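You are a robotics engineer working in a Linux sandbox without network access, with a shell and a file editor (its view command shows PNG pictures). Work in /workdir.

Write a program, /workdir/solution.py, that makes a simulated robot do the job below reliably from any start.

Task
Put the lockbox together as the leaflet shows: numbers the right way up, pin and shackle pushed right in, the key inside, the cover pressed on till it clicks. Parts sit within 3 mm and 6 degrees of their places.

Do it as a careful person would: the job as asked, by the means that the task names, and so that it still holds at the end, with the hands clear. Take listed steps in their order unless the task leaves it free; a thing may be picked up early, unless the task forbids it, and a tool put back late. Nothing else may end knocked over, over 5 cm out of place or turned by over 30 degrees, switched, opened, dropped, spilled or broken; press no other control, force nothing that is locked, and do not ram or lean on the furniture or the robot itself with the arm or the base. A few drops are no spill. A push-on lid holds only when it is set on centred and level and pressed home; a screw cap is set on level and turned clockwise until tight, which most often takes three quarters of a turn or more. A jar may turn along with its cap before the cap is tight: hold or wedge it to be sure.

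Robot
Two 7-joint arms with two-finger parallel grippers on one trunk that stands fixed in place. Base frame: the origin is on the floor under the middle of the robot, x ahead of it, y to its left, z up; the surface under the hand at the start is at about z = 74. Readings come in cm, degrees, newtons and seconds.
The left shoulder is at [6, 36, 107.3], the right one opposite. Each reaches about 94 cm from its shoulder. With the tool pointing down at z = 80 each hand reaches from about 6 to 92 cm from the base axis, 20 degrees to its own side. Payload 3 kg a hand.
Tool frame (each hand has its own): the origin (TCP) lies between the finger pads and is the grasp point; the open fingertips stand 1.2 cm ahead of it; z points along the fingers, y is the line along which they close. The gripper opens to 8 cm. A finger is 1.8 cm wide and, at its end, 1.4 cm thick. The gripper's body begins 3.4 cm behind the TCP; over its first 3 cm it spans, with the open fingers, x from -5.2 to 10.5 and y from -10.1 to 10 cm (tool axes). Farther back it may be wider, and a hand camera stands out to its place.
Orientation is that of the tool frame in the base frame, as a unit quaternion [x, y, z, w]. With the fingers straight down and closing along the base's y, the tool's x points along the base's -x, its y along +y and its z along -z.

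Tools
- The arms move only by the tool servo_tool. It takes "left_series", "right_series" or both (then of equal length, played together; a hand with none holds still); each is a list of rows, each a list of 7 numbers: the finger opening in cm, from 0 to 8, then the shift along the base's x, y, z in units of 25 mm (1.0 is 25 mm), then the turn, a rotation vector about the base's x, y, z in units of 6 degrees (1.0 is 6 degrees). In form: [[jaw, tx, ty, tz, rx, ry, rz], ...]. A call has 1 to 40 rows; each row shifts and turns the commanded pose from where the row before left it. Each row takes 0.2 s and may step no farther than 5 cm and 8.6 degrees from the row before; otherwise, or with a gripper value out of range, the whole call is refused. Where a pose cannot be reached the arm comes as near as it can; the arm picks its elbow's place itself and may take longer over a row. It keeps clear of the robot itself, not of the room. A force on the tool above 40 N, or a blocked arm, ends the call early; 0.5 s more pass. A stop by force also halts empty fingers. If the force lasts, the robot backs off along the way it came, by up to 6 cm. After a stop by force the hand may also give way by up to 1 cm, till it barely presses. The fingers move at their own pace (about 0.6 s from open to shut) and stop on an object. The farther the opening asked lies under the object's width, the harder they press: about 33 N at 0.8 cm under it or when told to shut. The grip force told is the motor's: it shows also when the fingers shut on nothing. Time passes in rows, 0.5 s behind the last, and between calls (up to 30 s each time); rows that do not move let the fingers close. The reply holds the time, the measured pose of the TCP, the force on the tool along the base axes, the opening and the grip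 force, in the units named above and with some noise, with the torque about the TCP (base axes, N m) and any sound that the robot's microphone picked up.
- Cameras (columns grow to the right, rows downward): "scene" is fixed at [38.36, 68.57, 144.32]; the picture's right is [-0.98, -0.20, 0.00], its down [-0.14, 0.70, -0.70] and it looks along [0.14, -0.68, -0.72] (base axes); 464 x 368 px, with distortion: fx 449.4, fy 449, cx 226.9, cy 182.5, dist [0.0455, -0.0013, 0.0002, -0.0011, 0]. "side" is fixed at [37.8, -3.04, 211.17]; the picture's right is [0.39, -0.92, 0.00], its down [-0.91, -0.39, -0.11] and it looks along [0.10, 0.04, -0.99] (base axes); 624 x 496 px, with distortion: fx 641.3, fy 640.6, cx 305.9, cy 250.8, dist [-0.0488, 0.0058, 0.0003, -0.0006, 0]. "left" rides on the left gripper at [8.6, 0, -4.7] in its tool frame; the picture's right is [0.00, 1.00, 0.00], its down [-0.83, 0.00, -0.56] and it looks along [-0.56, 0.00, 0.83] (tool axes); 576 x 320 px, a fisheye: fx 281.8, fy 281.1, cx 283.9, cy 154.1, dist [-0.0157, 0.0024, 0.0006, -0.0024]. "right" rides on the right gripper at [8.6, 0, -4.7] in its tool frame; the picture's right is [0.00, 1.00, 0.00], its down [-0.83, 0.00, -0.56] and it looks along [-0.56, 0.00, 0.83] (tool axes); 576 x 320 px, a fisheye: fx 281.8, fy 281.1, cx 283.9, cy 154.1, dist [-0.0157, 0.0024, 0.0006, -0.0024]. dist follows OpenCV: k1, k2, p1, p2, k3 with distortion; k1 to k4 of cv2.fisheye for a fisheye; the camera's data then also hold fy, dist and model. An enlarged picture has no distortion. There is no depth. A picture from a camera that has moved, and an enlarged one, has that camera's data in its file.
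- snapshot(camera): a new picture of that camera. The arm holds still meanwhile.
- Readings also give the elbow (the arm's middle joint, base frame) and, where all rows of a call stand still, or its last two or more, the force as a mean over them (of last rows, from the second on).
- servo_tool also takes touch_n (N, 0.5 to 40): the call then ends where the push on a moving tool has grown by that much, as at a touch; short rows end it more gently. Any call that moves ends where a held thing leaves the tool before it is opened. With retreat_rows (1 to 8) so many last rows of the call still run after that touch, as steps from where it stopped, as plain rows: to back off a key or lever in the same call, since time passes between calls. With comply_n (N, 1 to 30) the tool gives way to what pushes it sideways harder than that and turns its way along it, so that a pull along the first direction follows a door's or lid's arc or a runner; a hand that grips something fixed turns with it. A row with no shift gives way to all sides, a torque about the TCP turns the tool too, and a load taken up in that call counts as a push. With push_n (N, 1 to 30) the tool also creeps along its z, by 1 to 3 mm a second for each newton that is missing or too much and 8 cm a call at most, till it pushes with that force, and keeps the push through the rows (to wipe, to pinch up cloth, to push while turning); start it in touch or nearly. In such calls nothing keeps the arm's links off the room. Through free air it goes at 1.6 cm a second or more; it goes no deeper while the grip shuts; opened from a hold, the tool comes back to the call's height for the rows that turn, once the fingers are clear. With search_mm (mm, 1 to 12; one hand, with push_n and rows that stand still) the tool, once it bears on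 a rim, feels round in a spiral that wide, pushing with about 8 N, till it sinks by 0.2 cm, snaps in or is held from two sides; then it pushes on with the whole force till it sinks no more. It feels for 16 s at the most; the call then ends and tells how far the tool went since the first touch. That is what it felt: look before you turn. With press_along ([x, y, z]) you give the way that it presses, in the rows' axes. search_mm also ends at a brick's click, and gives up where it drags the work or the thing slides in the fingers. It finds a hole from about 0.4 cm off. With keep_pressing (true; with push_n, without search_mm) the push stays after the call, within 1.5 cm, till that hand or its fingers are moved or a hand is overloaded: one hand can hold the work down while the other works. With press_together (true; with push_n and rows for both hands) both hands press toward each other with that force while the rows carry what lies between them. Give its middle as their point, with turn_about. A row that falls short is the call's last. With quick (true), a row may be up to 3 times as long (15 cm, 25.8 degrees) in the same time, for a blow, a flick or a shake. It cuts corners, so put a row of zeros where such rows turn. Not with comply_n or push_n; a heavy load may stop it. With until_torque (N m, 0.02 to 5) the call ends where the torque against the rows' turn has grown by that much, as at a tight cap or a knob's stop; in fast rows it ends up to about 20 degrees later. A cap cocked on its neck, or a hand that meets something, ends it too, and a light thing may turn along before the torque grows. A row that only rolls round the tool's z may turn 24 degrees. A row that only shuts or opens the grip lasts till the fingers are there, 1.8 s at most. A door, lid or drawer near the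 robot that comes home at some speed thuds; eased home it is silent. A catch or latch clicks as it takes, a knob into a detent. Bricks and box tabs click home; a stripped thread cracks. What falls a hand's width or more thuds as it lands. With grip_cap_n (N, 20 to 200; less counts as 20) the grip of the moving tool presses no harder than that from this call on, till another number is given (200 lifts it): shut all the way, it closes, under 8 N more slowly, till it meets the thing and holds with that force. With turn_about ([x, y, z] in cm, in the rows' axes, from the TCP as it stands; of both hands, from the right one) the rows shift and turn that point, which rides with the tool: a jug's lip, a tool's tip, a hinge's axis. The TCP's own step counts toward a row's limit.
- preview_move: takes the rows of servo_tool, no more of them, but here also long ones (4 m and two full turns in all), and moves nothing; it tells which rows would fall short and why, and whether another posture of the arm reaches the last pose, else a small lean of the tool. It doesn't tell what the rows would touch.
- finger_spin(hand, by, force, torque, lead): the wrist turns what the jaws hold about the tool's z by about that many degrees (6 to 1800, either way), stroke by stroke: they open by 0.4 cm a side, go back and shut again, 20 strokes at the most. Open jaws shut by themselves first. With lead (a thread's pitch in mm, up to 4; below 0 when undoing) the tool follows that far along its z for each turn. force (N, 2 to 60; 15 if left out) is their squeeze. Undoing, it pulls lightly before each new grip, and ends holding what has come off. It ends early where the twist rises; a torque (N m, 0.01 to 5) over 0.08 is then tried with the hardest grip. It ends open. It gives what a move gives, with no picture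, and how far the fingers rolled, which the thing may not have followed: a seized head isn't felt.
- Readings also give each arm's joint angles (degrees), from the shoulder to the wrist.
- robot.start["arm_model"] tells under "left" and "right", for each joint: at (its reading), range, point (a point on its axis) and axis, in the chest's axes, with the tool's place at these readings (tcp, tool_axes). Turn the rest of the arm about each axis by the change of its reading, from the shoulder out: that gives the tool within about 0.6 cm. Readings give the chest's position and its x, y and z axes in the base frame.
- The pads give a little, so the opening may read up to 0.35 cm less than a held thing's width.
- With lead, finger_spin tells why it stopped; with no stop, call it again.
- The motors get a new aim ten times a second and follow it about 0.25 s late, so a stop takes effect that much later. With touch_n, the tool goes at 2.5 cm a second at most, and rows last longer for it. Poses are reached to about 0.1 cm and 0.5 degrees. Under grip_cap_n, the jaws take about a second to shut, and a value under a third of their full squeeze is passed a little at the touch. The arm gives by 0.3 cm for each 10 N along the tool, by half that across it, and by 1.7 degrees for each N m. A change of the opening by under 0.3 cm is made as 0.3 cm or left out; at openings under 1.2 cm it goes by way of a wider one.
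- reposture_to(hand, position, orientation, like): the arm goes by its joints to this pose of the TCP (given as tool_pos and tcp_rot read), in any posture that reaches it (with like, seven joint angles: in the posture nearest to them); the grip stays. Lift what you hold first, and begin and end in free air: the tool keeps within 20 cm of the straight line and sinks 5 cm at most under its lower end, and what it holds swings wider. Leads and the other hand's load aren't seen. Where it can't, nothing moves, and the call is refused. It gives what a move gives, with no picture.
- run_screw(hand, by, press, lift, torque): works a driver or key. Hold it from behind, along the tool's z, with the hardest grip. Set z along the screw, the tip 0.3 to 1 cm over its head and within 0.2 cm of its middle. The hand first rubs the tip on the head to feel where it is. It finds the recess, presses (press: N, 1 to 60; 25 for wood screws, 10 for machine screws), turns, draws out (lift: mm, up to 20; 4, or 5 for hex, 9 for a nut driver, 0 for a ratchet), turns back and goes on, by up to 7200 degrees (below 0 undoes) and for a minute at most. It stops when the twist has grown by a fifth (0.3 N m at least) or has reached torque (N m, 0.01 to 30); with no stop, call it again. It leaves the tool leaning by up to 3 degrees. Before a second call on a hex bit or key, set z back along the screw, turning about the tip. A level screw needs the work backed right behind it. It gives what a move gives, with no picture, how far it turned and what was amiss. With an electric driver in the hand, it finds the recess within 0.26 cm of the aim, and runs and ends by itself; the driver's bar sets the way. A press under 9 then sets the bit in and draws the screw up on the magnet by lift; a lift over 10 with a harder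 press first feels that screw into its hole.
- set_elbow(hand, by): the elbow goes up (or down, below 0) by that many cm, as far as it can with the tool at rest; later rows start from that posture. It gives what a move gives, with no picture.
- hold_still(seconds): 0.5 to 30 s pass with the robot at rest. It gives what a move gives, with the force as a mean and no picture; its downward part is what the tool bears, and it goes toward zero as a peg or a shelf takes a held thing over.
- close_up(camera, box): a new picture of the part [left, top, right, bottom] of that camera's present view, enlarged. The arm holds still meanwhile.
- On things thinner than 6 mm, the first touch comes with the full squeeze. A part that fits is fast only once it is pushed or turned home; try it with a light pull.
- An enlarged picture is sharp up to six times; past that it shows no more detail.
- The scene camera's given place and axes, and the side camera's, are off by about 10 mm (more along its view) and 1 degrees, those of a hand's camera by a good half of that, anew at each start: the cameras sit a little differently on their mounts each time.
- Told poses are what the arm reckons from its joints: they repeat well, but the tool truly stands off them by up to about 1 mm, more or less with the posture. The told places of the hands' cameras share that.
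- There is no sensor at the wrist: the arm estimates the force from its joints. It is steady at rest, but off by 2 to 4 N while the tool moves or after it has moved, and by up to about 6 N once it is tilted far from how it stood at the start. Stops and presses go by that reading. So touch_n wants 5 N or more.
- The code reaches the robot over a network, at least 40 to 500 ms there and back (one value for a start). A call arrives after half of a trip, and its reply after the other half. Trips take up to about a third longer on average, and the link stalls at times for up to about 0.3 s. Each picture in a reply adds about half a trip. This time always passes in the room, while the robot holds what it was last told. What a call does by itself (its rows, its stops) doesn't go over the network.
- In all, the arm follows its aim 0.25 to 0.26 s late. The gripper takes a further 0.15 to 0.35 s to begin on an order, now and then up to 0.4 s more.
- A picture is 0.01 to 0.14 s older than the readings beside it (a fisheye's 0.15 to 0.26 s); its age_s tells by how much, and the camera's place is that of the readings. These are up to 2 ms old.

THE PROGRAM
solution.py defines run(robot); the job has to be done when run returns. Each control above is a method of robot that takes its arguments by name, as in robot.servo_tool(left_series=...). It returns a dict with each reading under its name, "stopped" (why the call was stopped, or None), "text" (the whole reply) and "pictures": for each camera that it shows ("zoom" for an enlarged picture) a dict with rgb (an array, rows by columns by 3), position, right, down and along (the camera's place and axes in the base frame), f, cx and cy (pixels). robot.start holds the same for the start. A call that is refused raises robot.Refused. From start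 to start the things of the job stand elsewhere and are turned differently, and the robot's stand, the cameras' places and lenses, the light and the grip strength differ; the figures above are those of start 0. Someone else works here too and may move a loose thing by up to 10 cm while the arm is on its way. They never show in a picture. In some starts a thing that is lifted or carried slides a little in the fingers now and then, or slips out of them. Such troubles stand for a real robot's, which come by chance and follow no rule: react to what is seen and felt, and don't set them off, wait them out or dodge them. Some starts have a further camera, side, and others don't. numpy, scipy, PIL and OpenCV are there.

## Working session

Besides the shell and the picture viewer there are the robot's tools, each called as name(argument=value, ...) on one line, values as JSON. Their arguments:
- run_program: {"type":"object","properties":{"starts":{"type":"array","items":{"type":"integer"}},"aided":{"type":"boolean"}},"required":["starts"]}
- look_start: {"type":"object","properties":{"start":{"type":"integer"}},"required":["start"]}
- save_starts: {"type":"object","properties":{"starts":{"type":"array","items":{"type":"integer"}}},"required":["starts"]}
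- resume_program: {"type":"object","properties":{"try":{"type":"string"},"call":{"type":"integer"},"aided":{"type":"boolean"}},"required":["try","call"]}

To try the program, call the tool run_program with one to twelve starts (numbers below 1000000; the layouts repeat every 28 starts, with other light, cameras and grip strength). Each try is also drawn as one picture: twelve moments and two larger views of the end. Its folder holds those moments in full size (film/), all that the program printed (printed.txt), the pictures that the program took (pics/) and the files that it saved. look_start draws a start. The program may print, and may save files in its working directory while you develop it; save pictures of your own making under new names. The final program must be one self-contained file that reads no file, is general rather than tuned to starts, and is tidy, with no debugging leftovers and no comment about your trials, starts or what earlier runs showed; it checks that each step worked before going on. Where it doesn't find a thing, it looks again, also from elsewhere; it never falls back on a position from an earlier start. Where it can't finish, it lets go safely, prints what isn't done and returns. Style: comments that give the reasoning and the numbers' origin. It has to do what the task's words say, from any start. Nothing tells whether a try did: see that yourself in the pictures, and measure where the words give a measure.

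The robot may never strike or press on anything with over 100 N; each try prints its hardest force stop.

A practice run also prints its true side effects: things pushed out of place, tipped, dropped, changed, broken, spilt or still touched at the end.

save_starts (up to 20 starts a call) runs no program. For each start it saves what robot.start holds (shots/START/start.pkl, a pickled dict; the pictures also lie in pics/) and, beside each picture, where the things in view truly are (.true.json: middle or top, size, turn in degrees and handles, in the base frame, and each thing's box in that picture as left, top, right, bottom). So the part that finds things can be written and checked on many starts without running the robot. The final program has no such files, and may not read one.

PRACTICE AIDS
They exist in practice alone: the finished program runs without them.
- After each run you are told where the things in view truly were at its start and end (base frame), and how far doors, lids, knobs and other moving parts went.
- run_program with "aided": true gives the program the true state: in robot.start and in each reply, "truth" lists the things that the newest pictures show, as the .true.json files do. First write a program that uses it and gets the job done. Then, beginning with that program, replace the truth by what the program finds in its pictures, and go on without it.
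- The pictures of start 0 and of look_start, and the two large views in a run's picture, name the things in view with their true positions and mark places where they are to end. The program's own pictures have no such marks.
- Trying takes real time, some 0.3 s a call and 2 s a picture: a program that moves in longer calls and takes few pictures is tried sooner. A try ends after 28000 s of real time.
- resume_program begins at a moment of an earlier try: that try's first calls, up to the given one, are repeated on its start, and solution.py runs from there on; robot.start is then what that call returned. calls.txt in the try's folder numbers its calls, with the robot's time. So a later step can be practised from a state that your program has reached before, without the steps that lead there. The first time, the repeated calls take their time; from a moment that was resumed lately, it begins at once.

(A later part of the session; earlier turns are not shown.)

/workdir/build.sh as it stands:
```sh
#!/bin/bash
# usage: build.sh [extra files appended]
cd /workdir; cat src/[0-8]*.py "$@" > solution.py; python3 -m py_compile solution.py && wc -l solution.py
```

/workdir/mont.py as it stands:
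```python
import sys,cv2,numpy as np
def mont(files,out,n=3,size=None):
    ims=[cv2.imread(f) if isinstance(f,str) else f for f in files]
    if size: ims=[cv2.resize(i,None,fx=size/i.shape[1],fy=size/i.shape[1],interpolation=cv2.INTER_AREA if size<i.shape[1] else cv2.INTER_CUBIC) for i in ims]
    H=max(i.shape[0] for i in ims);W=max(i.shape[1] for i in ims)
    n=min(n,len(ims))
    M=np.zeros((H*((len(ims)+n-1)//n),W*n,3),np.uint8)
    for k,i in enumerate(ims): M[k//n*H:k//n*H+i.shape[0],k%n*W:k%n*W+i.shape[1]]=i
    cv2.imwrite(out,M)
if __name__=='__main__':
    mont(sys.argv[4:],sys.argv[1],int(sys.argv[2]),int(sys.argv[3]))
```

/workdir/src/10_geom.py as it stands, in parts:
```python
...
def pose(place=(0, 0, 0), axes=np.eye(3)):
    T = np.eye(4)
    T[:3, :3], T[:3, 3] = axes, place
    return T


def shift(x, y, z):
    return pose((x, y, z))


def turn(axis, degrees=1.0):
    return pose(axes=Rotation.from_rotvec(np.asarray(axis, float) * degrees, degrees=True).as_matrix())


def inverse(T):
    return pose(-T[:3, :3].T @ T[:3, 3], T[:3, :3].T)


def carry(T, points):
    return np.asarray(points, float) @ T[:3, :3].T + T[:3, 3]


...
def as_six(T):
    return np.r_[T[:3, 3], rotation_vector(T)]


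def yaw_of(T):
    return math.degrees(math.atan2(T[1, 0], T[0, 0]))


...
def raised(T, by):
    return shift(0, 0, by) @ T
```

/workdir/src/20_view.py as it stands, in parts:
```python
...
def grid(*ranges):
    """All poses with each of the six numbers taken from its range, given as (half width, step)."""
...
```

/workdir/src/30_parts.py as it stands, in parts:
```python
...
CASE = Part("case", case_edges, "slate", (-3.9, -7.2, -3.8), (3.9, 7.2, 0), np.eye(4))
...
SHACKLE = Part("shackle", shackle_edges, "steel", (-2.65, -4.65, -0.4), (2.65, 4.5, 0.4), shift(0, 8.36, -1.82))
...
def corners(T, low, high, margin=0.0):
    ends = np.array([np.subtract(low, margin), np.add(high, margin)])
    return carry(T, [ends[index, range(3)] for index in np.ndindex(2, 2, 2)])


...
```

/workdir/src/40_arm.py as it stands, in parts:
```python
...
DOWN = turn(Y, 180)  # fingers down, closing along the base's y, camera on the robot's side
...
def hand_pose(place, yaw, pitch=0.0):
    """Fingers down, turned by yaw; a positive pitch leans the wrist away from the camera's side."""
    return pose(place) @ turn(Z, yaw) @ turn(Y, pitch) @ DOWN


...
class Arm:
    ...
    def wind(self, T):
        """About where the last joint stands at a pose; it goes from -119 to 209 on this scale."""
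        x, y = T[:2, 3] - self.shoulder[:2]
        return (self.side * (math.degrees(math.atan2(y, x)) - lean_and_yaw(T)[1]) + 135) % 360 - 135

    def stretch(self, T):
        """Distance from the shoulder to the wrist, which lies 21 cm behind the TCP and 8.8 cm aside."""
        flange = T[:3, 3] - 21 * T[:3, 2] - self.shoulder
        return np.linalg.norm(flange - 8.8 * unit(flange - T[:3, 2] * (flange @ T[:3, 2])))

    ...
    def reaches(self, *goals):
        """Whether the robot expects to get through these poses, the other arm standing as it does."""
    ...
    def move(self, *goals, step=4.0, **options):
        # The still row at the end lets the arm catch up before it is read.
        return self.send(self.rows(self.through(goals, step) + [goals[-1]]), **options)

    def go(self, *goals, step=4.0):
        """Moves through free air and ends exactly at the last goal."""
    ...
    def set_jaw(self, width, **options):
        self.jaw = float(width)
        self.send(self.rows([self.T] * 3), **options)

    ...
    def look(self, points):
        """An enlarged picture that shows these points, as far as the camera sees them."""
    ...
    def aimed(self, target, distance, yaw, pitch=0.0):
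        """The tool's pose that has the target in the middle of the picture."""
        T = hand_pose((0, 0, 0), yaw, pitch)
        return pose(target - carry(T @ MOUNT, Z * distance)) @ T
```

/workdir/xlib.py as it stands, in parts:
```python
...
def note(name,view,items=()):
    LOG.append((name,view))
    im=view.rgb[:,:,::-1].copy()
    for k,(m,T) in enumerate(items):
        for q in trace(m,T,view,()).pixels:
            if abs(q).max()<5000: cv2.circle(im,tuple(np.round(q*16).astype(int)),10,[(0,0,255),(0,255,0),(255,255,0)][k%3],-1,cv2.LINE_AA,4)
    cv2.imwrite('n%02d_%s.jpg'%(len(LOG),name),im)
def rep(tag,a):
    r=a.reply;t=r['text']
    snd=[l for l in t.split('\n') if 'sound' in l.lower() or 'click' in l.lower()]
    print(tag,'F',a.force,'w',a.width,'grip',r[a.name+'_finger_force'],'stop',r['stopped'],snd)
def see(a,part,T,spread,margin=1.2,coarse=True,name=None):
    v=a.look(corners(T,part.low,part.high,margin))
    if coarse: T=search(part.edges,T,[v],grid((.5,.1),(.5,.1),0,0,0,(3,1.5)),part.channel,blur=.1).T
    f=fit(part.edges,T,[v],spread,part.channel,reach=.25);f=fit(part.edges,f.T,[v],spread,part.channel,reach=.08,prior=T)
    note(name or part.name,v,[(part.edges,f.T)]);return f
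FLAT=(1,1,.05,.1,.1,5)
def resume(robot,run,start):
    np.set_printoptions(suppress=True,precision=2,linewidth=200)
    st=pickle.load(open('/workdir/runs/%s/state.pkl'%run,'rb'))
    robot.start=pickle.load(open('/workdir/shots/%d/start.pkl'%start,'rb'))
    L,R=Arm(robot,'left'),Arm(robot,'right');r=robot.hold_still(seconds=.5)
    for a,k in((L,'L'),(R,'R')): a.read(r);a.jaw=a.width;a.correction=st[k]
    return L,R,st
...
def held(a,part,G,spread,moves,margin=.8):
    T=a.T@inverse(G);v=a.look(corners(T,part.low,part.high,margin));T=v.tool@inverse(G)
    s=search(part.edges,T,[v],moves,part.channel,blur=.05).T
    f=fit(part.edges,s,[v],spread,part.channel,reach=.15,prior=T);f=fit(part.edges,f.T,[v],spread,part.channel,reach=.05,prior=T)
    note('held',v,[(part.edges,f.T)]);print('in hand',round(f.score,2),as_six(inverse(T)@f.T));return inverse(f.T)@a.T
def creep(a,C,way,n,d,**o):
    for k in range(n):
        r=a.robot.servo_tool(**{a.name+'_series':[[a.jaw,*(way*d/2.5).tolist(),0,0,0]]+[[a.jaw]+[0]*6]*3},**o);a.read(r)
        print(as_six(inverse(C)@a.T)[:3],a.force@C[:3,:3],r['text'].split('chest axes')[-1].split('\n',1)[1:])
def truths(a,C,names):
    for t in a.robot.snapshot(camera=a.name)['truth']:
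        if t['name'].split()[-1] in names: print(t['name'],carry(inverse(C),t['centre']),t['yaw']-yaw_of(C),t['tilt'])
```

resume_program(try="013_start13", call=126, aided=true)

```text
start 13: the program ran to its end; ended at 257 s after 70 calls; force stops 0; side effects: none; picture: runs/022_start13/film.png
truly, at the start (base frame, cm): lockbox case middle [68.3, -3.0, 75.9], turned -90.0 degrees; number wheel middle [58.7, -12.7, 75.5], turned 133.0 degrees; number wheel middle [57.0, -2.3, 75.5], turned 152.0 degrees; number wheel middle [56.2, -7.4, 75.5], turned 60.0 degrees; axle pin middle [53.6, -36.8, 74.5], turned -8.0 degrees; steel shackle middle [77.2, -21.5, 76.2], turned -75.0 degrees; door key middle [49.9, 0.3, 74.5], turned -60.0 degrees; lockbox cover middle [53.0, 20.0, 76.5], turned -108.0 degrees; cover rest block middle [53.0, 20.0, 75.2], turned -108.0 degrees; wheel holder middle [56.0, -25.0, 74.8], turned -90.0 degrees; shackle block middle [76.0, -21.8, 74.9], turned -75.0 degrees; leaflet middle [94.2, 0.5, 87.3], turned -92.0 degrees
truly, at the end (base frame, cm): lockbox case middle [37.8, 3.6, 75.9], turned -135.0 degrees; number wheel middle [39.2, 4.7, 76.8], turned -135.0 degrees; number wheel middle [38.0, 3.5, 76.8], turned -135.0 degrees; number wheel middle [36.7, 2.1, 76.8], turned -135.0 degrees; axle pin middle [37.4, 2.8, 76.9], turned -135.0 degrees; steel shackle middle [77.2, -21.5, 76.2], turned -75.0 degrees; door key middle [49.9, 0.3, 74.5], turned -60.0 degrees; lockbox cover middle [53.0, 20.0, 76.5], turned -108.0 degrees; cover rest block middle [53.0, 20.0, 75.2], turned -108.0 degrees; wheel holder middle [56.0, -25.0, 74.8], turned -90.0 degrees
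pin 0.8470588235294118 [ 53.3  -36.86  74.4   -0.23  -3.28  -7.86]
open in hand 0.96 [-0.01 -0.03  0.   -0.    0.41 -0.18]
shut in hand 0.92 [-0.1  -0.02  0.03  0.   -0.24  0.12]
lift1 in hand 0.92 [ 0.04 -0.02 -0.04  0.    0.1   0.12]
lift9 in hand 0.93 [ 0.13 -0.02 -0.06  0.    0.74  0.13]
site in hand 0.91 [ 0.15 -0.02 -0.06  0.    0.93  0.14]
in hand 0.8 [ 0.04 -0.02 -0.    0.    0.    0.16]
case 0.9703703703703703 [-0.07 -0.01 -0.03  0.01 -0.01 -0.02]
front in hand 0.95 [ 0.11 -0.02 -0.03 -0.    0.78  0.18]
lockbox case [ 0.06 -0.   -1.8 ] -0.09291541305157125 0
axle pin [ 8.83  0.27 -0.8 ] -0.09291541305157125 25
0 [ 6.57 -0.07  0.02  0.24  0.21  0.24] [-0.07 -0.21  0.7 ] None
[ 5.3  -0.09 -0.01  0.14  0.   -0.02] [-0.49  0.92 -0.9 ] None
[ 3.51 -0.09  0.04  0.04  0.05  0.13] [ 1.2 -0.5 -2.2] None
[ 2.05 -0.04 -0.04 -0.41 -0.14  0.15] [ 2.05 -2.9   1.2 ] None
[ 1.04  0.02 -0.02 -0.04 -0.42 -0.37] [ 1.13 -3.25 -0.5 ] None
lockbox case [ 0.13  0.07 -1.8 ] -0.09291541305157125 0
axle pin [ 1.76  0.28 -0.8 ] -0.09291541305157125 26
[ 7.31  0.19 -0.6 ] [-0.49  0.78 -1.5 ] []
[ 7.24  0.24 -0.62] [-0.42  0.57 -1.4 ] []
[ 7.02  0.18 -0.62] [-0.71  0.57 -0.9 ] []
[ 6.87  0.21 -0.61] [-0.85  0.28 -1.  ] []
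[ 6.74  0.17 -0.61] [-0.99  0.28 -0.9 ] []
[ 6.58  0.25 -0.59] [ 0.71 -0.14 -1.  ] []
[ 6.58  0.24 -0.6 ] [3.61 1.2  0.  ] []
[ 6.37  0.24 -0.6 ] [ 4.38  0.13 -0.  ] []
[ 6.24  0.24 -0.61] [ 4.17 -0.08 -0.1 ] []
[ 6.06  0.21 -0.61] [ 4.38 -0.15  0.2 ] []
[ 5.9   0.23 -0.62] [ 4.67 -0.01 -0.  ] []
[ 5.82  0.22 -0.62] [4.81 0.27 0.4 ] []
lockbox case [-0.65 -0.   -1.8 ] -0.09291541305157125 0
axle pin [ 0.2   0.28 -0.8 ] -0.09291541305157125 30
case 1.0 [-0.77  0.04 -0.04  0.   -0.02  0.08]
pin 0.5147058823529411 [ 1.31  0.26 -0.9   0.    0.   -0.27]
```

```bash
cd /workdir; cat runs/022_start13/printed.txt | cut -c1-200 | head -24
```

```text
pin 0.8470588235294118 [ 53.3  -36.86  74.4   -0.23  -3.28  -7.86]
open in hand 0.96 [-0.01 -0.03  0.   -0.    0.41 -0.18]
shut in hand 0.92 [-0.1  -0.02  0.03  0.   -0.24  0.12]
lift1 in hand 0.92 [ 0.04 -0.02 -0.04  0.    0.1   0.12]
lift9 in hand 0.93 [ 0.13 -0.02 -0.06  0.    0.74  0.13]
site in hand 0.91 [ 0.15 -0.02 -0.06  0.    0.93  0.14]
in hand 0.8 [ 0.04 -0.02 -0.    0.    0.    0.16]
case 0.9703703703703703 [-0.07 -0.01 -0.03  0.01 -0.01 -0.02]
front in hand 0.95 [ 0.11 -0.02 -0.03 -0.    0.78  0.18]
lockbox case [ 0.06 -0.   -1.8 ] -0.09291541305157125 0
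axle pin [ 8.83  0.27 -0.8 ] -0.09291541305157125 25
0 [ 6.57 -0.07  0.02  0.24  0.21  0.24] [-0.07 -0.21  0.7 ] None
[ 5.3  -0.09 -0.01  0.14  0.   -0.02] [-0.49  0.92 -0.9 ] None
[ 3.51 -0.09  0.04  0.04  0.05  0.13] [ 1.2 -0.5 -2.2] None
[ 2.05 -0.04 -0.04 -0.41 -0.14  0.15] [ 2.05 -2.9   1.2 ] None
[ 1.04  0.02 -0.02 -0.04 -0.42 -0.37] [ 1.13 -3.25 -0.5 ] None
lockbox case [ 0.13  0.07 -1.8 ] -0.09291541305157125 0
axle pin [ 1.76  0.28 -0.8 ] -0.09291541305157125 26
[ 7.31  0.19 -0.6 ] [-0.49  0.78 -1.5 ] []
[ 7.24  0.24 -0.62] [-0.42  0.57 -1.4 ] []
[ 7.02  0.18 -0.62] [-0.71  0.57 -0.9 ] []
[ 6.87  0.21 -0.61] [-0.85  0.28 -1.  ] []
[ 6.74  0.17 -0.61] [-0.99  0.28 -0.9 ] []
[ 6.58  0.25 -0.59] [ 0.71 -0.14 -1.  ] []
```

```bash
cd /workdir; ls runs/022_start13/n*; python3 mont.py v/m.png 3 420 runs/022_start13/n09*.jpg runs/022_start13/n10*.jpg runs/022_start13/n11*.jpg runs/022_start13/n12*.jpg; cat runs/022_start13/calls.txt | tail -1
```

```text
runs/022_start13/n01_pin.jpg
runs/022_start13/n02_held.jpg
runs/022_start13/n03_held.jpg
runs/022_start13/n04_held.jpg
runs/022_start13/n05_held.jpg
runs/022_start13/n06_held.jpg
runs/022_start13/n07_held.jpg
runs/022_start13/n08_case.jpg
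runs/022_start13/n09_held.jpg
runs/022_start13/n10_in.jpg
runs/022_start13/n11_case.jpg
runs/022_start13/n12_pin.jpg
196 257.0 s close_up
```

View /workdir/v/m.png

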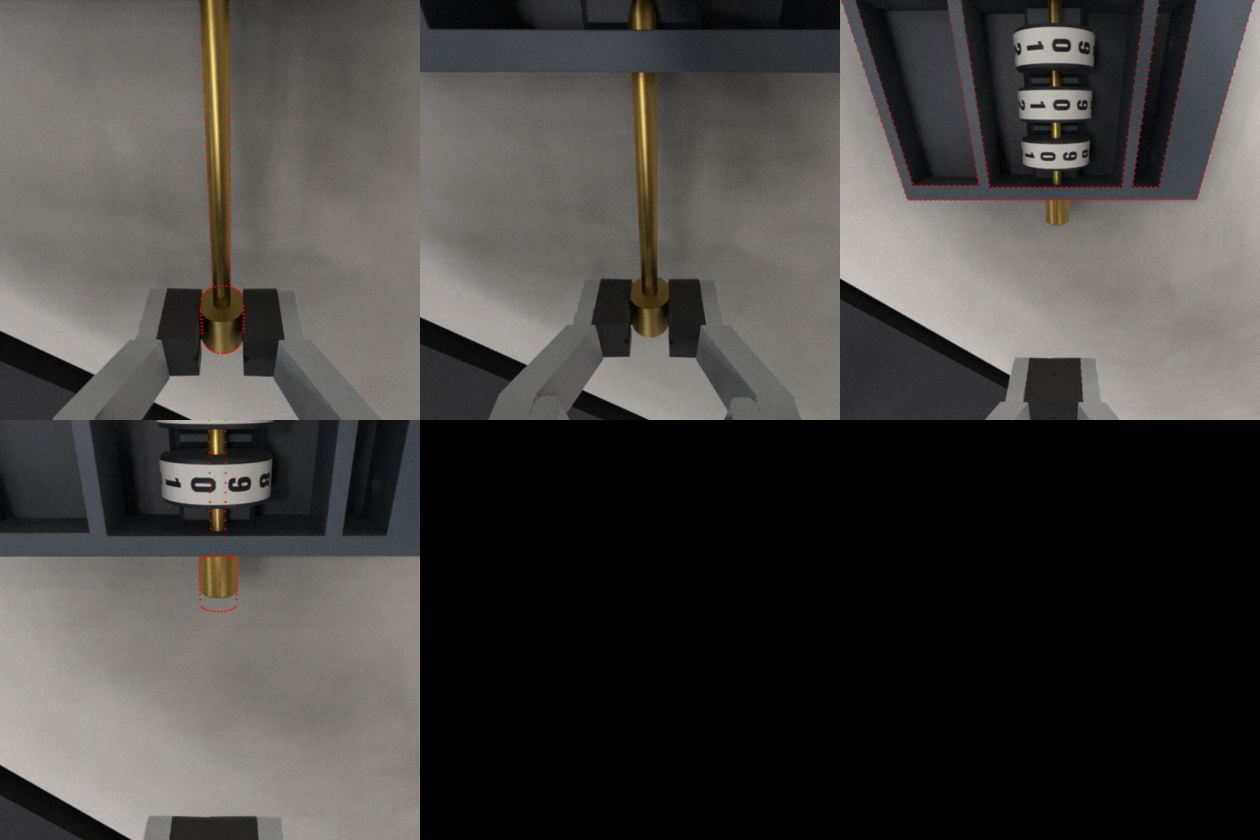

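```bash
cd /workdir; cp exp.py exp_c.py; cat > exp.py <<'E'
def run(robot):
    L,R,st=resume(robot,'022_start13',13);C=st['C'];a=R
    S=pose((77.2,-21.5,76.2))@turn(Z,-75)
    G=shift(0,1.2,.85)@turn(Z,90)@DOWN
    a.set_jaw(7);a.go(raised(a.T,4));a.go(raised(S@G,9));f=see(a,SHACKLE,S,FLAT);S=f.T;print('shackle',f.score,as_six(S))
    def hh(tag):
        print(tag,end=' ');return held(a,SHACKLE,G,(.3,.3,.3,3,3,2),grid((.2,.05),(.4,.05),0,0,0,(1,.5)))
    a.go(raised(S@G,2));hh;s=a.move(raised(S@G,-.3),step=.2,touch_n=5);print('touch',as_six(inverse(S@G)@a.T),a.force,s and s[:20])
    a.go(S@G,step=.7);rep('at',a)
    hh('open');a.set_jaw(4);rep('grip',a);hh('shut');a.go(raised(S@G,1),step=.5);hh('lift1');a.go(raised(S@G,9),step=2);hh('lift9')
    H=C@SHACKLE.home
    a.go(raised(H@shift(0,0,0)@G,8),step=2.5);hh('site')
    G2=held(a,SHACKLE,G,(.3,.3,.02,.05,.05,2),grid((.2,.05),(.4,.05),0,0,0,(1,.5)))
    f=see(a,CASE,C,(1,1,.3,.1,.1,5));print('case',f.score,as_six(inverse(C)@f.T));C=f.T;H=C@SHACKLE.home
    a.go(raised(H@shift(0,4,0)@G2,8));a.go(H@shift(0,3.9,0)@G2,step=1.);hh('front');truths(a,C,('case','shackle'))
    for dz in(0,.2,-.2,.4):
        a.go(H@shift(0,3.9,dz)@G2,step=.5)
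        s=a.move(H@shift(0,2.2,dz)@G2,step=.15,touch_n=5);print(dz,as_six(inverse(H)@a.T@inverse(G2)),a.force@C[:3,:3],s and s[:18])
        if not s: break
        a.move(shift(*C[:3,1]*.6)@a.T,step=.5)
    note('in',a.look(corners(a.T@inverse(G2),SHACKLE.low,SHACKLE.high,3)));truths(a,C,('case','shackle'))
    pickle.dump(dict(st,C=C,G2=G2),open('state.pkl','wb'))
    creep(a,C,-C[:3,1],14,.2)
    note('in',a.look(corners(a.T@inverse(G2),SHACKLE.low,SHACKLE.high,3)));truths(a,C,('case','shackle'))
E
./build.sh xlib.py exp.py
```

```text
657 solution.py
```

resume_program(try="022_start13", call=196, aided=true)

```text
start 13: the program ran to its end; ended at 333 s after 59 calls; force stops 0; side effects: lockbox shackle is still touched; picture: runs/023_start13/film.png
truly, at the start (base frame, cm): lockbox case middle [68.3, -3.0, 75.9], turned -90.0 degrees; number wheel middle [58.7, -12.7, 75.5], turned 133.0 degrees; number wheel middle [57.0, -2.3, 75.5], turned 152.0 degrees; number wheel middle [56.2, -7.4, 75.5], turned 60.0 degrees; axle pin middle [53.6, -36.8, 74.5], turned -8.0 degrees; steel shackle middle [77.2, -21.5, 76.2], turned -75.0 degrees; door key middle [49.9, 0.3, 74.5], turned -60.0 degrees; lockbox cover middle [53.0, 20.0, 76.5], turned -108.0 degrees; cover rest block middle [53.0, 20.0, 75.2], turned -108.0 degrees; wheel holder middle [56.0, -25.0, 74.8], turned -90.0 degrees; shackle block middle [76.0, -21.8, 74.9], turned -75.0 degrees; leaflet middle [94.2, 0.5, 87.3], turned -92.0 degrees
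truly, at the end (base frame, cm): lockbox case middle [37.4, 4.1, 75.9], turned -135.0 degrees; number wheel middle [38.8, 5.2, 76.8], turned -135.0 degrees; number wheel middle [37.6, 4.0, 76.8], turned -135.0 degrees; number wheel middle [36.3, 2.7, 76.8], turned -135.0 degrees; axle pin middle [37.0, 3.3, 76.9], turned -135.0 degrees; steel shackle middle [43.4, -1.8, 76.0], turned -135.0 degrees; door key middle [49.9, 0.3, 74.5], turned -60.0 degrees; lockbox cover middle [53.0, 20.0, 76.5], turned -108.0 degrees; cover rest block middle [53.0, 20.0, 75.2], turned -108.0 degrees; wheel holder middle [56.0, -25.0, 74.8], turned -90.0 degrees; shackle block middle [76.0, -21.8, 74.9], turned -75.0 degrees
shackle 0.6428571428571429 [ 77.16 -21.56  76.19   0.    -0.   -75.29]
touch [-0.06 -0.05  0.03  0.24 -0.08 -0.24] [2.5 0.8 0.1] stopped in row 13 (r
at F [ 3.1 -0.7 -0.2] w 7.02 grip 0.1 stop None []
open in hand 0.72 [ 0.01 -0.15  0.01 -0.19 -0.22  0.2 ]
grip F [ 3.1 -0.7 -0.3] w 5.11 grip 28.0 stop None []
shut in hand 0.64 [ 0.01 -0.15  0.03 -0.02 -0.15  0.26]
lift1 in hand 0.63 [ 0.01 -0.15 -0.   -0.22  0.18  0.24]
lift9 in hand 0.1 [ 0.02 -0.03 -0.04 -0.15 -0.12  0.36]
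site in hand 0.18 [ 0.04  0.01 -0.04 -0.26  0.36 -0.28]
in hand 0.17 [ 0.    0.03 -0.    0.    0.    0.24]
case 0.9763313609467456 [ 0.19 -0.15  0.04 -0.   -0.    0.01]
front in hand 0.13 [ 0.02  0.01 -0.02  0.04 -0.04 -0.03]
lockbox case [-0.07  0.11 -1.8 ] -0.18879520264883354 0
steel shackle [-0.17 12.13 -1.7 ] -0.18879520264883354 0
0 [ 0.01  2.18  0.   -0.09 -0.02  0.13] [ 0.    0.57 -1.3 ] None
lockbox case [-0.07  0.11 -1.8 ] -0.18879520264883354 0
steel shackle [-0.11 10.5  -1.7 ] -0.18879520264883354 0
[ 0.02 11.61 -0.97] [ 0.71  2.12 -1.  ] []
[ 0.01 11.39 -0.98] [ 0.29  2.26 -1.  ] []
[ 0.   11.18 -0.97] [ 1.35  1.9  -0.4 ] []
[-0.   10.96 -0.98] [ 0.64  1.34 -0.8 ] []
[ 0.   10.77 -0.97] [ 1.28  1.83 -0.5 ] []
[ 0.   10.58 -0.96] [ 0.07  0.92 -0.8 ] []
[ 0.01 10.37 -0.97] [-0.21  1.06 -0.6 ] []
[-0.01 10.17 -0.96] [ 0.92  0.77 -0.6 ] []
[ 0.01 10.   -0.98] [ 1.56  1.83 -0.1 ] []
[ 0.01  9.78 -0.96] [-0.7   2.55 -0.5 ] []
[-0.01  9.78 -0.96] [0.73 5.94 0.1 ] []
[ 0.01  9.57 -0.98] [ 0.02  5.8  -0.4 ] []
[-0.02  9.36 -0.93] [ 0.52  6.29 -0.3 ] []
[ 0.01  9.13 -0.96] [-0.48  5.73 -0.7 ] []
lockbox case [-0.15 -0.53 -1.8 ] -0.18879520264883354 0
steel shackle [-0.19  7.89 -1.7 ] -0.18879520264883354 1
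```

```bash
cd /workdir; head -4 runs/023_start13/printed.txt | cut -c1-200;  python3 mont.py v/m.png 4 320 runs/023_start13/n*.jpg
```

```text
shackle 0.6428571428571429 [ 77.16 -21.56  76.19   0.    -0.   -75.29]
touch [-0.06 -0.05  0.03  0.24 -0.08 -0.24] [2.5 0.8 0.1] stopped in row 13 (r
at F [ 3.1 -0.7 -0.2] w 7.02 grip 0.1 stop None []
open in hand 0.72 [ 0.01 -0.15  0.01 -0.19 -0.22  0.2 ]
```

View /workdir/v/m.png

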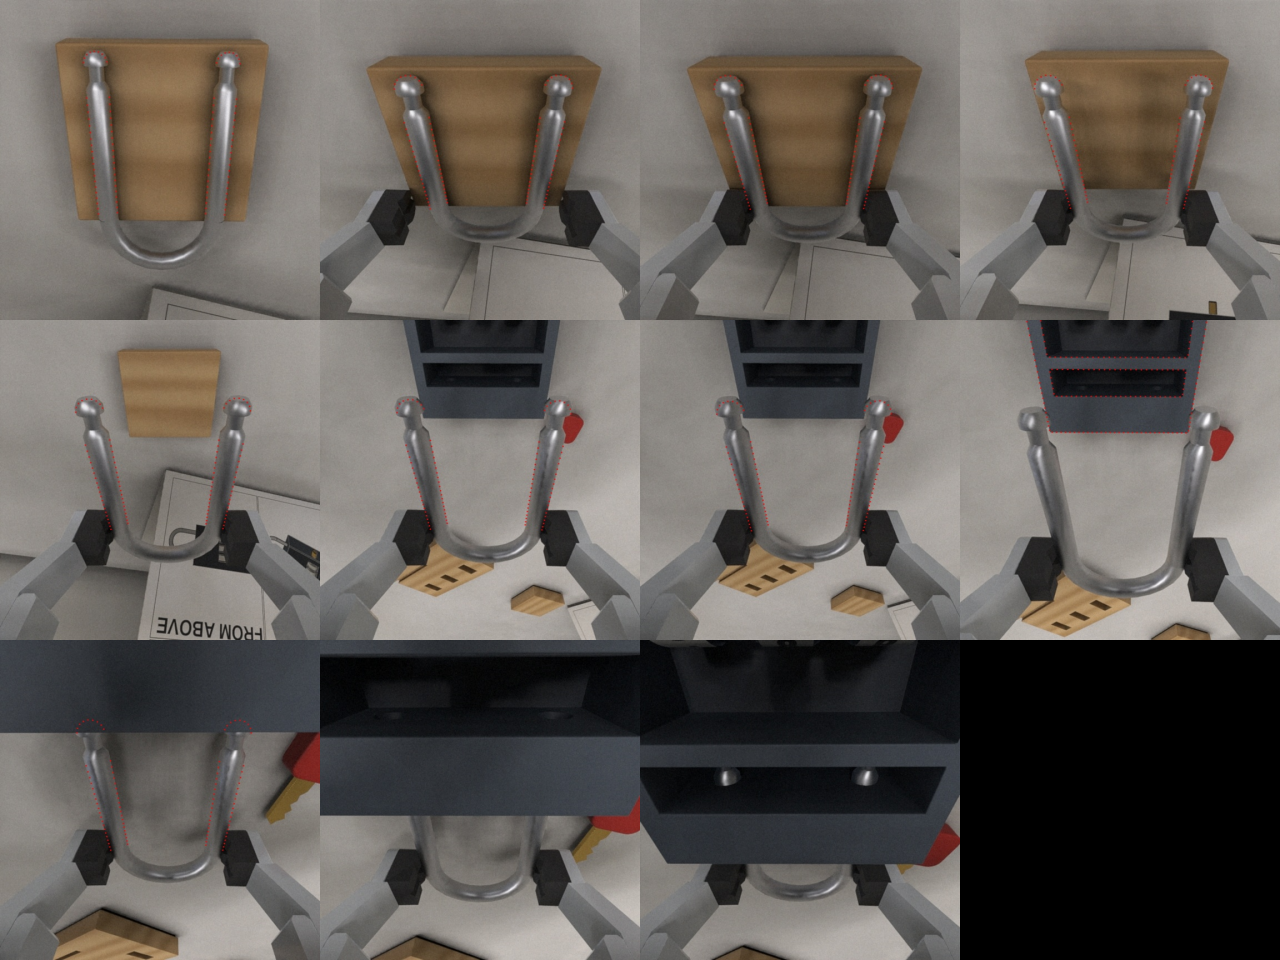

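```bash
cd /workdir; cp exp.py exp_d.py; tail -1 runs/023_start13/calls.txt; cat > exp.py <<'E'
def run(robot):
    L,R,st=resume(robot,'023_start13',13);C=st['C']@shift(-.08,-.64,0);a=R;R.jaw=4
    L.set_jaw(0);B=C@shift(0,-8.4,-1.5)@turn(Z,90)@turn(Y,-15)@DOWN
    print(L.wind(B),L.stretch(B),L.reaches(raised(B,8),B))
    L.go(raised(B,8));L.go(B,step=1.5);truths(a,C,('case','shackle'))
    creep(a,C,-C[:3,1],7,.15)
    note('in',a.look(corners(C@SHACKLE.home,SHACKLE.low,SHACKLE.high,3)));truths(a,C,('case','shackle'))
    a.set_jaw(7);a.go(raised(a.T,3),step=1);L.go(raised(B,10));L.go(hand_pose((32,46,104),0));a.go(raised(a.T,6))
    f=see(a,CASE,C,FLAT);print('case',f.score,as_six(inverse(C)@f.T));C=f.T;truths(a,C,('case','shackle'))
    a.go(a.aimed(carry(C,(0,4.5,-1)),13,yaw_of(C)+90,28));note('slot',a.look(corners(C,(-4,3,-2),(4,13,0))))
    pickle.dump(dict(st,C=C),open('state.pkl','wb'))
E
./build.sh xlib.py exp.py
```

```text
255 332.6 s snapshot
644 solution.py
```

resume_program(try="023_start13", call=255, aided=true)

```text
start 13: the program crashed; ended at 344 s after 7 calls; force stops 1, the hardest at 40 N; side effects: lockbox case is still touched; lockbox shackle is still touched; picture: runs/024_start13/film.png
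truly, at the start (base frame, cm): lockbox case middle [68.3, -3.0, 75.9], turned -90.0 degrees; number wheel middle [58.7, -12.7, 75.5], turned 133.0 degrees; number wheel middle [57.0, -2.3, 75.5], turned 152.0 degrees; number wheel middle [56.2, -7.4, 75.5], turned 60.0 degrees; axle pin middle [53.6, -36.8, 74.5], turned -8.0 degrees; steel shackle middle [77.2, -21.5, 76.2], turned -75.0 degrees; door key middle [49.9, 0.3, 74.5], turned -60.0 degrees; lockbox cover middle [53.0, 20.0, 76.5], turned -108.0 degrees; cover rest block middle [53.0, 20.0, 75.2], turned -108.0 degrees; wheel holder middle [56.0, -25.0, 74.8], turned -90.0 degrees; shackle block middle [76.0, -21.8, 74.9], turned -75.0 degrees; leaflet middle [94.2, 0.5, 87.3], turned -92.0 degrees
truly, at the end (base frame, cm): lockbox case middle [37.4, 4.2, 75.9], turned -135.0 degrees; number wheel middle [38.8, 5.3, 76.8], turned -135.0 degrees; number wheel middle [37.5, 4.0, 76.8], turned -135.0 degrees; number wheel middle [36.2, 2.7, 76.8], turned -135.0 degrees; axle pin middle [37.0, 3.4, 76.9], turned -135.0 degrees; steel shackle middle [43.4, -1.8, 76.0], turned -135.0 degrees; door key middle [49.9, 0.3, 74.5], turned -60.0 degrees; lockbox cover middle [53.0, 20.0, 76.5], turned -108.0 degrees; cover rest block middle [53.0, 20.0, 75.2], turned -108.0 degrees; wheel holder middle [56.0, -25.0, 74.8], turned -90.0 degrees; shackle block middle [76.0, -21.8, 74.9], turned -75.0 degrees
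-0.9198119761638281 25.86753693088115 True
Traceback (most recent call last):
  File "solution.py", line 638, in run
    L.go(raised(B,8));L.go(B,step=1.5);truths(a,C,('case','shackle'))
                      ~~~~^^^^^^^^^^^^
  File "solution.py", line 544, in go
    raise Trouble(f"the {self.name} hand didn't get where it was sent ({stopped or 'out of reach'})")
<run_path>.Trouble: the left hand didn't get where it was sent (stopped in row 6 (left hand): the force on the tool passed its limit at 40 N (the readings are from after the stop); the commanded pose is now the measured one)
```

```bash
cd /workdir; python3 mont.py v/m.png 3 420 runs/024_start13/n*.jpg
```

```text
[ WARN:0@0.007] global loadsave.cpp:275 findDecoder imread_('runs/024_start13/n*.jpg'): can't open/read file: check file path/integrity
Traceback (most recent call last):
  File "/workdir/mont.py", line 11, in <module>
    mont(sys.argv[4:],sys.argv[1],int(sys.argv[2]),int(sys.argv[3]))
    ~~~~^^^^^^^^^^^^^^^^^^^^^^^^^^^^^^^^^^^^^^^^^^^^^^^^^^^^^^^^^^^^
  File "/workdir/mont.py", line 4, in mont
    if size: ims=[cv2.resize(i,None,fx=size/i.shape[1],fy=size/i.shape[1],interpolation=cv2.INTER_AREA if size<i.shape[1] else cv2.INTER_CUBIC) for i in ims]
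                                            ^^^^^^^
AttributeError: 'NoneType' object has no attribute 'shape'
```

View /workdir/v/m.png

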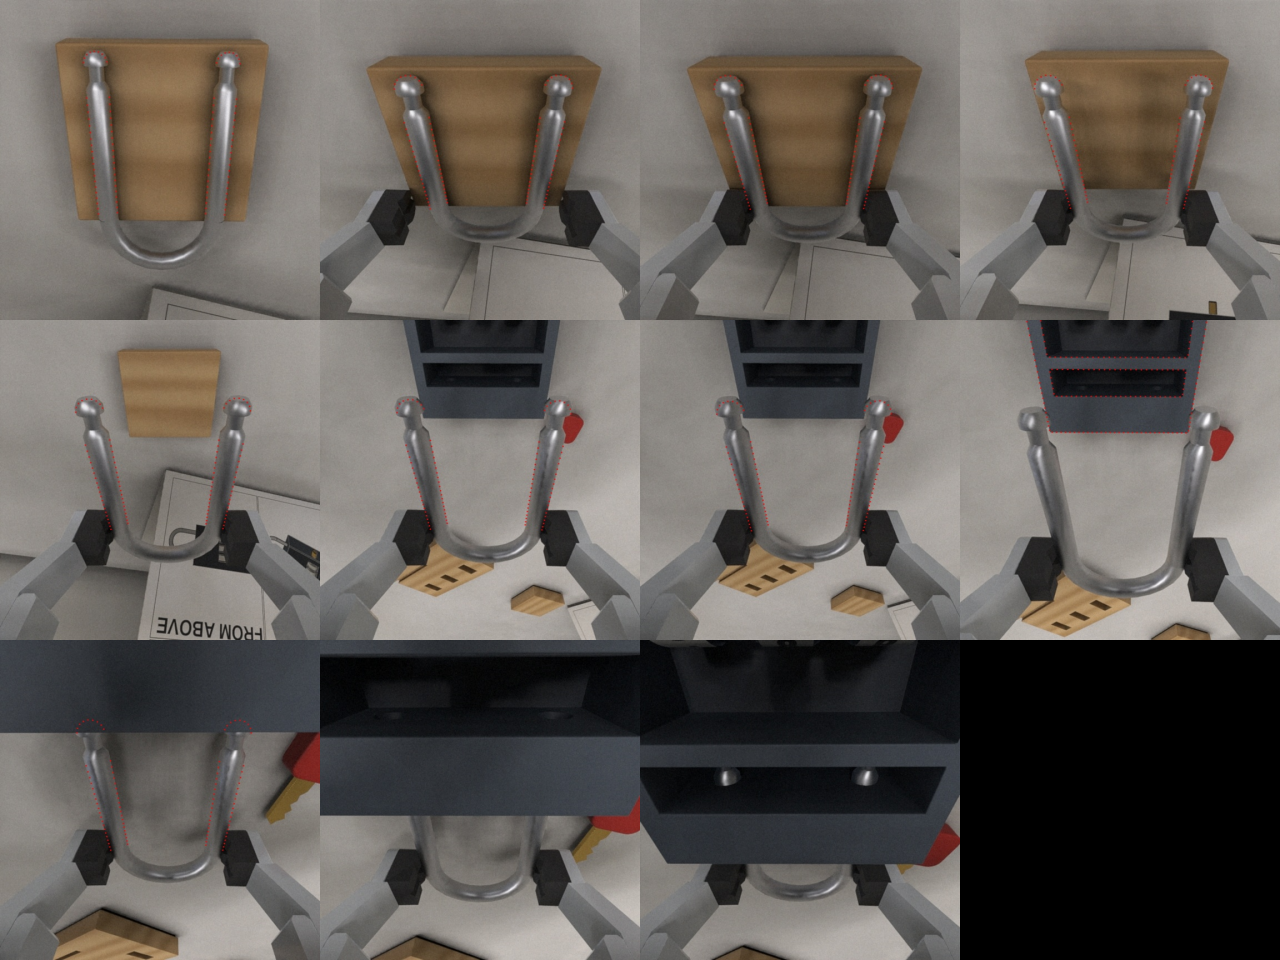

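```bash
cd /workdir; sed -i 's/shift(0,-8.4,-1.5)/shift(0,-9.2,-1.5)/; s/L.go(B,step=1.5);/L.move(B,step=.5,touch_n=7);print(L.move(shift(*C[:3,1]*.75)@B,step=.15,touch_n=5));/; s/creep(a,C,-C\[:3,1\],7,.15)/creep(a,C,-C[:3,1],9,.15)/' exp.py; ./build.sh xlib.py exp.py
```

```text
644 solution.py
```

resume_program(try="023_start13", call=255, aided=true)

```text
start 13: the program crashed; ended at 340 s after 6 calls; force stops 0; side effects: lockbox shackle is still touched; picture: runs/025_start13/film.png
truly, at the start (base frame, cm): lockbox case middle [68.3, -3.0, 75.9], turned -90.0 degrees; number wheel middle [58.7, -12.7, 75.5], turned 133.0 degrees; number wheel middle [57.0, -2.3, 75.5], turned 152.0 degrees; number wheel middle [56.2, -7.4, 75.5], turned 60.0 degrees; axle pin middle [53.6, -36.8, 74.5], turned -8.0 degrees; steel shackle middle [77.2, -21.5, 76.2], turned -75.0 degrees; door key middle [49.9, 0.3, 74.5], turned -60.0 degrees; lockbox cover middle [53.0, 20.0, 76.5], turned -108.0 degrees; cover rest block middle [53.0, 20.0, 75.2], turned -108.0 degrees; wheel holder middle [56.0, -25.0, 74.8], turned -90.0 degrees; shackle block middle [76.0, -21.8, 74.9], turned -75.0 degrees; leaflet middle [94.2, 0.5, 87.3], turned -92.0 degrees
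truly, at the end (base frame, cm): lockbox case middle [37.4, 4.2, 75.9], turned -135.0 degrees; number wheel middle [38.8, 5.3, 76.8], turned -135.0 degrees; number wheel middle [37.5, 4.0, 76.8], turned -135.0 degrees; number wheel middle [36.2, 2.7, 76.8], turned -135.0 degrees; axle pin middle [37.0, 3.4, 76.9], turned -135.0 degrees; steel shackle middle [43.4, -1.8, 76.0], turned -135.0 degrees; door key middle [49.9, 0.3, 74.5], turned -60.0 degrees; lockbox cover middle [53.0, 20.0, 76.5], turned -108.0 degrees; cover rest block middle [53.0, 20.0, 75.2], turned -108.0 degrees; wheel holder middle [56.0, -25.0, 74.8], turned -90.0 degrees; shackle block middle [76.0, -21.8, 74.9], turned -75.0 degrees
-0.9405034126617693 25.18045263431606 False
Traceback (most recent call last):
  File "solution.py", line 638, in run
    L.go(raised(B,8));L.move(B,step=.5,touch_n=7);print(L.move(shift(*C[:3,1]*.75)@B,step=.15,touch_n=5));truths(a,C,('case','shackle'))
    ~~~~^^^^^^^^^^^^^
  File "solution.py", line 544, in go
    raise Trouble(f"the {self.name} hand didn't get where it was sent ({stopped or 'out of reach'})")
<run_path>.Trouble: the left hand didn't get where it was sent (out of reach)
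```

```bash
cd /workdir; python3 mont.py v/m.png 3 420 runs/025_start13/n*.jpg; tail -1 runs/025_start13/calls.txt
```

```text
261 339.9 s servo_tool[ WARN:0@0.006] global loadsave.cpp:275 findDecoder imread_('runs/025_start13/n*.jpg'): can't open/read file: check file path/integrity
Traceback (most recent call last):
  File "/workdir/mont.py", line 11, in <module>
    mont(sys.argv[4:],sys.argv[1],int(sys.argv[2]),int(sys.argv[3]))
    ~~~~^^^^^^^^^^^^^^^^^^^^^^^^^^^^^^^^^^^^^^^^^^^^^^^^^^^^^^^^^^^^
  File "/workdir/mont.py", line 4, in mont
    if size: ims=[cv2.resize(i,None,fx=size/i.shape[1],fy=size/i.shape[1],interpolation=cv2.INTER_AREA if size<i.shape[1] else cv2.INTER_CUBIC) for i in ims]
                                            ^^^^^^^
AttributeError: 'NoneType' object has no attribute 'shape'
```

View /workdir/v/m.png

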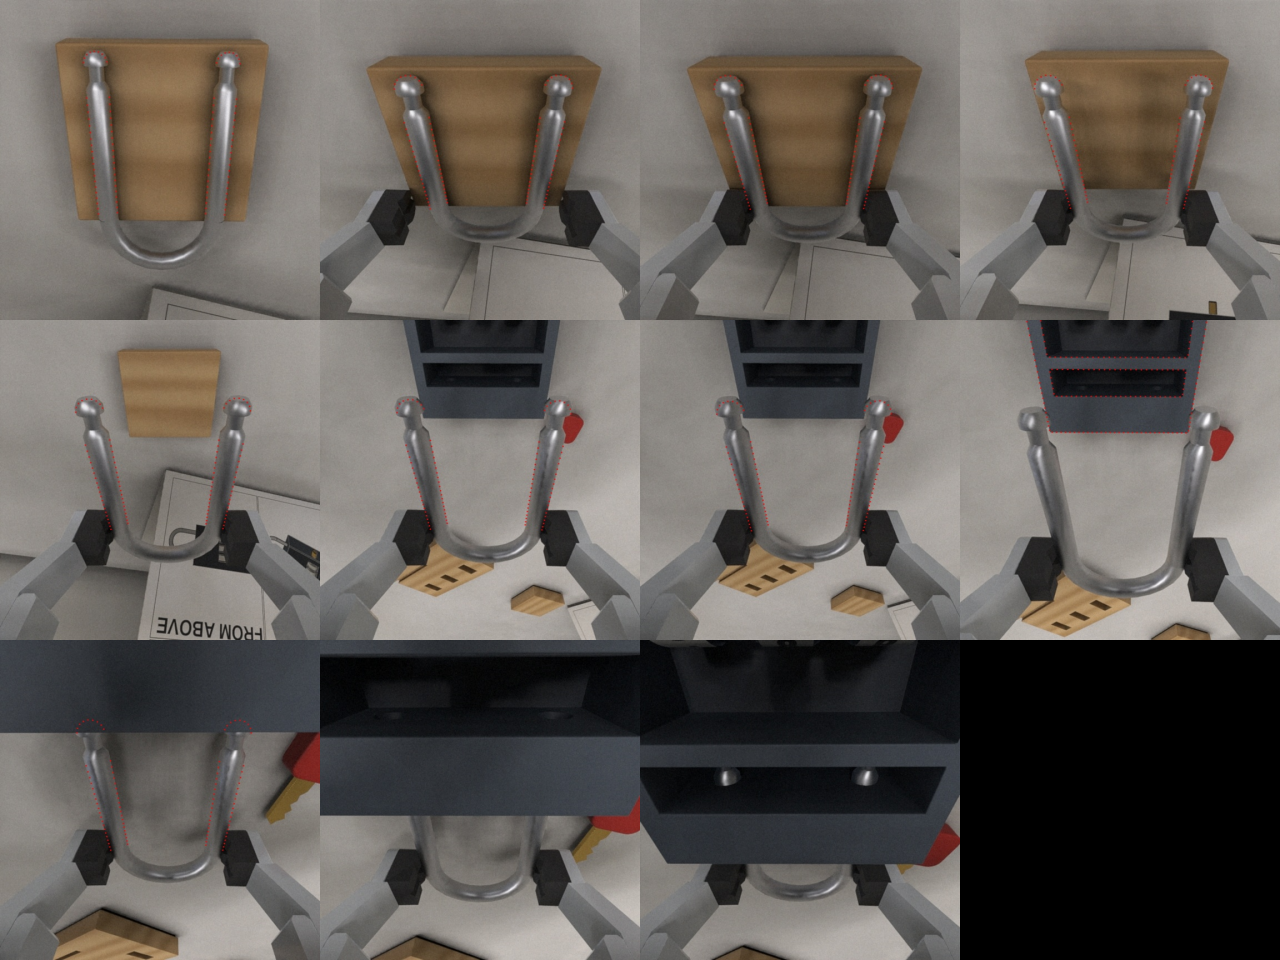

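```bash
cd /workdir; sed -i 's/shift(0,-9.2,-1.5)@turn(Z,90)@turn(Y,-15)/shift(0,-8.9,-1.5)@turn(Z,90)@turn(Y,-7)/; s/raised(B,8)/raised(B,6)/g; s/raised(B,10)/raised(B,6)/' exp.py; ./build.sh xlib.py exp.py
```

```text
644 solution.py
```

resume_program(try="023_start13", call=255, aided=true)

```text
start 13: the program ran to its end; ended at 379 s after 35 calls; force stops 0; side effects: none; picture: runs/026_start13/film.png
truly, at the start (base frame, cm): lockbox case middle [68.3, -3.0, 75.9], turned -90.0 degrees; number wheel middle [58.7, -12.7, 75.5], turned 133.0 degrees; number wheel middle [57.0, -2.3, 75.5], turned 152.0 degrees; number wheel middle [56.2, -7.4, 75.5], turned 60.0 degrees; axle pin middle [53.6, -36.8, 74.5], turned -8.0 degrees; steel shackle middle [77.2, -21.5, 76.2], turned -75.0 degrees; door key middle [49.9, 0.3, 74.5], turned -60.0 degrees; lockbox cover middle [53.0, 20.0, 76.5], turned -108.0 degrees; cover rest block middle [53.0, 20.0, 75.2], turned -108.0 degrees; wheel holder middle [56.0, -25.0, 74.8], turned -90.0 degrees; shackle block middle [76.0, -21.8, 74.9], turned -75.0 degrees; leaflet middle [94.2, 0.5, 87.3], turned -92.0 degrees
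truly, at the end (base frame, cm): lockbox case middle [37.4, 4.2, 75.9], turned -135.0 degrees; number wheel middle [38.8, 5.3, 76.8], turned -135.0 degrees; number wheel middle [37.5, 4.1, 76.8], turned -135.0 degrees; number wheel middle [36.2, 2.8, 76.8], turned -135.0 degrees; axle pin middle [36.9, 3.4, 76.9], turned -135.0 degrees; steel shackle middle [43.3, -1.7, 76.0], turned -135.0 degrees; door key middle [49.9, 0.3, 74.5], turned -60.0 degrees; lockbox cover middle [53.0, 20.0, 76.5], turned -108.0 degrees; cover rest block middle [53.0, 20.0, 75.2], turned -108.0 degrees; wheel holder middle [56.0, -25.0, 74.8], turned -90.0 degrees; shackle block middle [76.0, -21.8, 74.9], turned -75.0 degrees
-0.9310935484075742 26.95071184331544 True
None
lockbox case [-0.14  0.04 -1.8 ] -0.18879520264883354 0
steel shackle [-0.11  8.53 -1.7 ] -0.18879520264883354 1
[ 0.09  9.73 -0.95] [-1.6   7.01 -0.8 ] []
[ 0.1   9.67 -0.94] [-0.25 11.03  0.  ] []
[ 0.05  9.6  -0.93] [ 0.18 12.02  0.  ] []
[ 0.08  9.51 -0.94] [-0.66 14.99 -0.1 ] []
[ 0.09  9.48 -0.92] [-1.22 15.7  -0.49] []
[ 0.09  9.39 -0.92] [-0.37 17.96 -0.39] []
[ 0.09  9.26 -0.91] [-0.43 18.88 -0.39] []
[ 0.08  9.2  -0.97] [ 0.21 20.36 -0.59] []
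[ 0.08  9.   -1.  ] [-1.92 19.1  -0.59] []
lockbox case [-0.14 -0.24 -1.8 ] -0.18879520264883354 0
steel shackle [-0.11  8.1  -1.7 ] -0.18879520264883354 1
case 0.9842931937172775 [-0.   -0.16 -0.    0.   -0.   -0.1 ]
lockbox case [-0.13  0.2  -1.8 ] -0.09026926267037538 0
steel shackle [-0.12  8.54 -1.7 ] -0.09026926267037538 2
```

```bash
cd /workdir; python3 mont.py v/m.png 2 500 runs/026_start13/n01*.jpg runs/026_start13/n03*.jpg; tail -1 runs/026_start13/calls.txt
```

```text
290 378.9 s close_up
```

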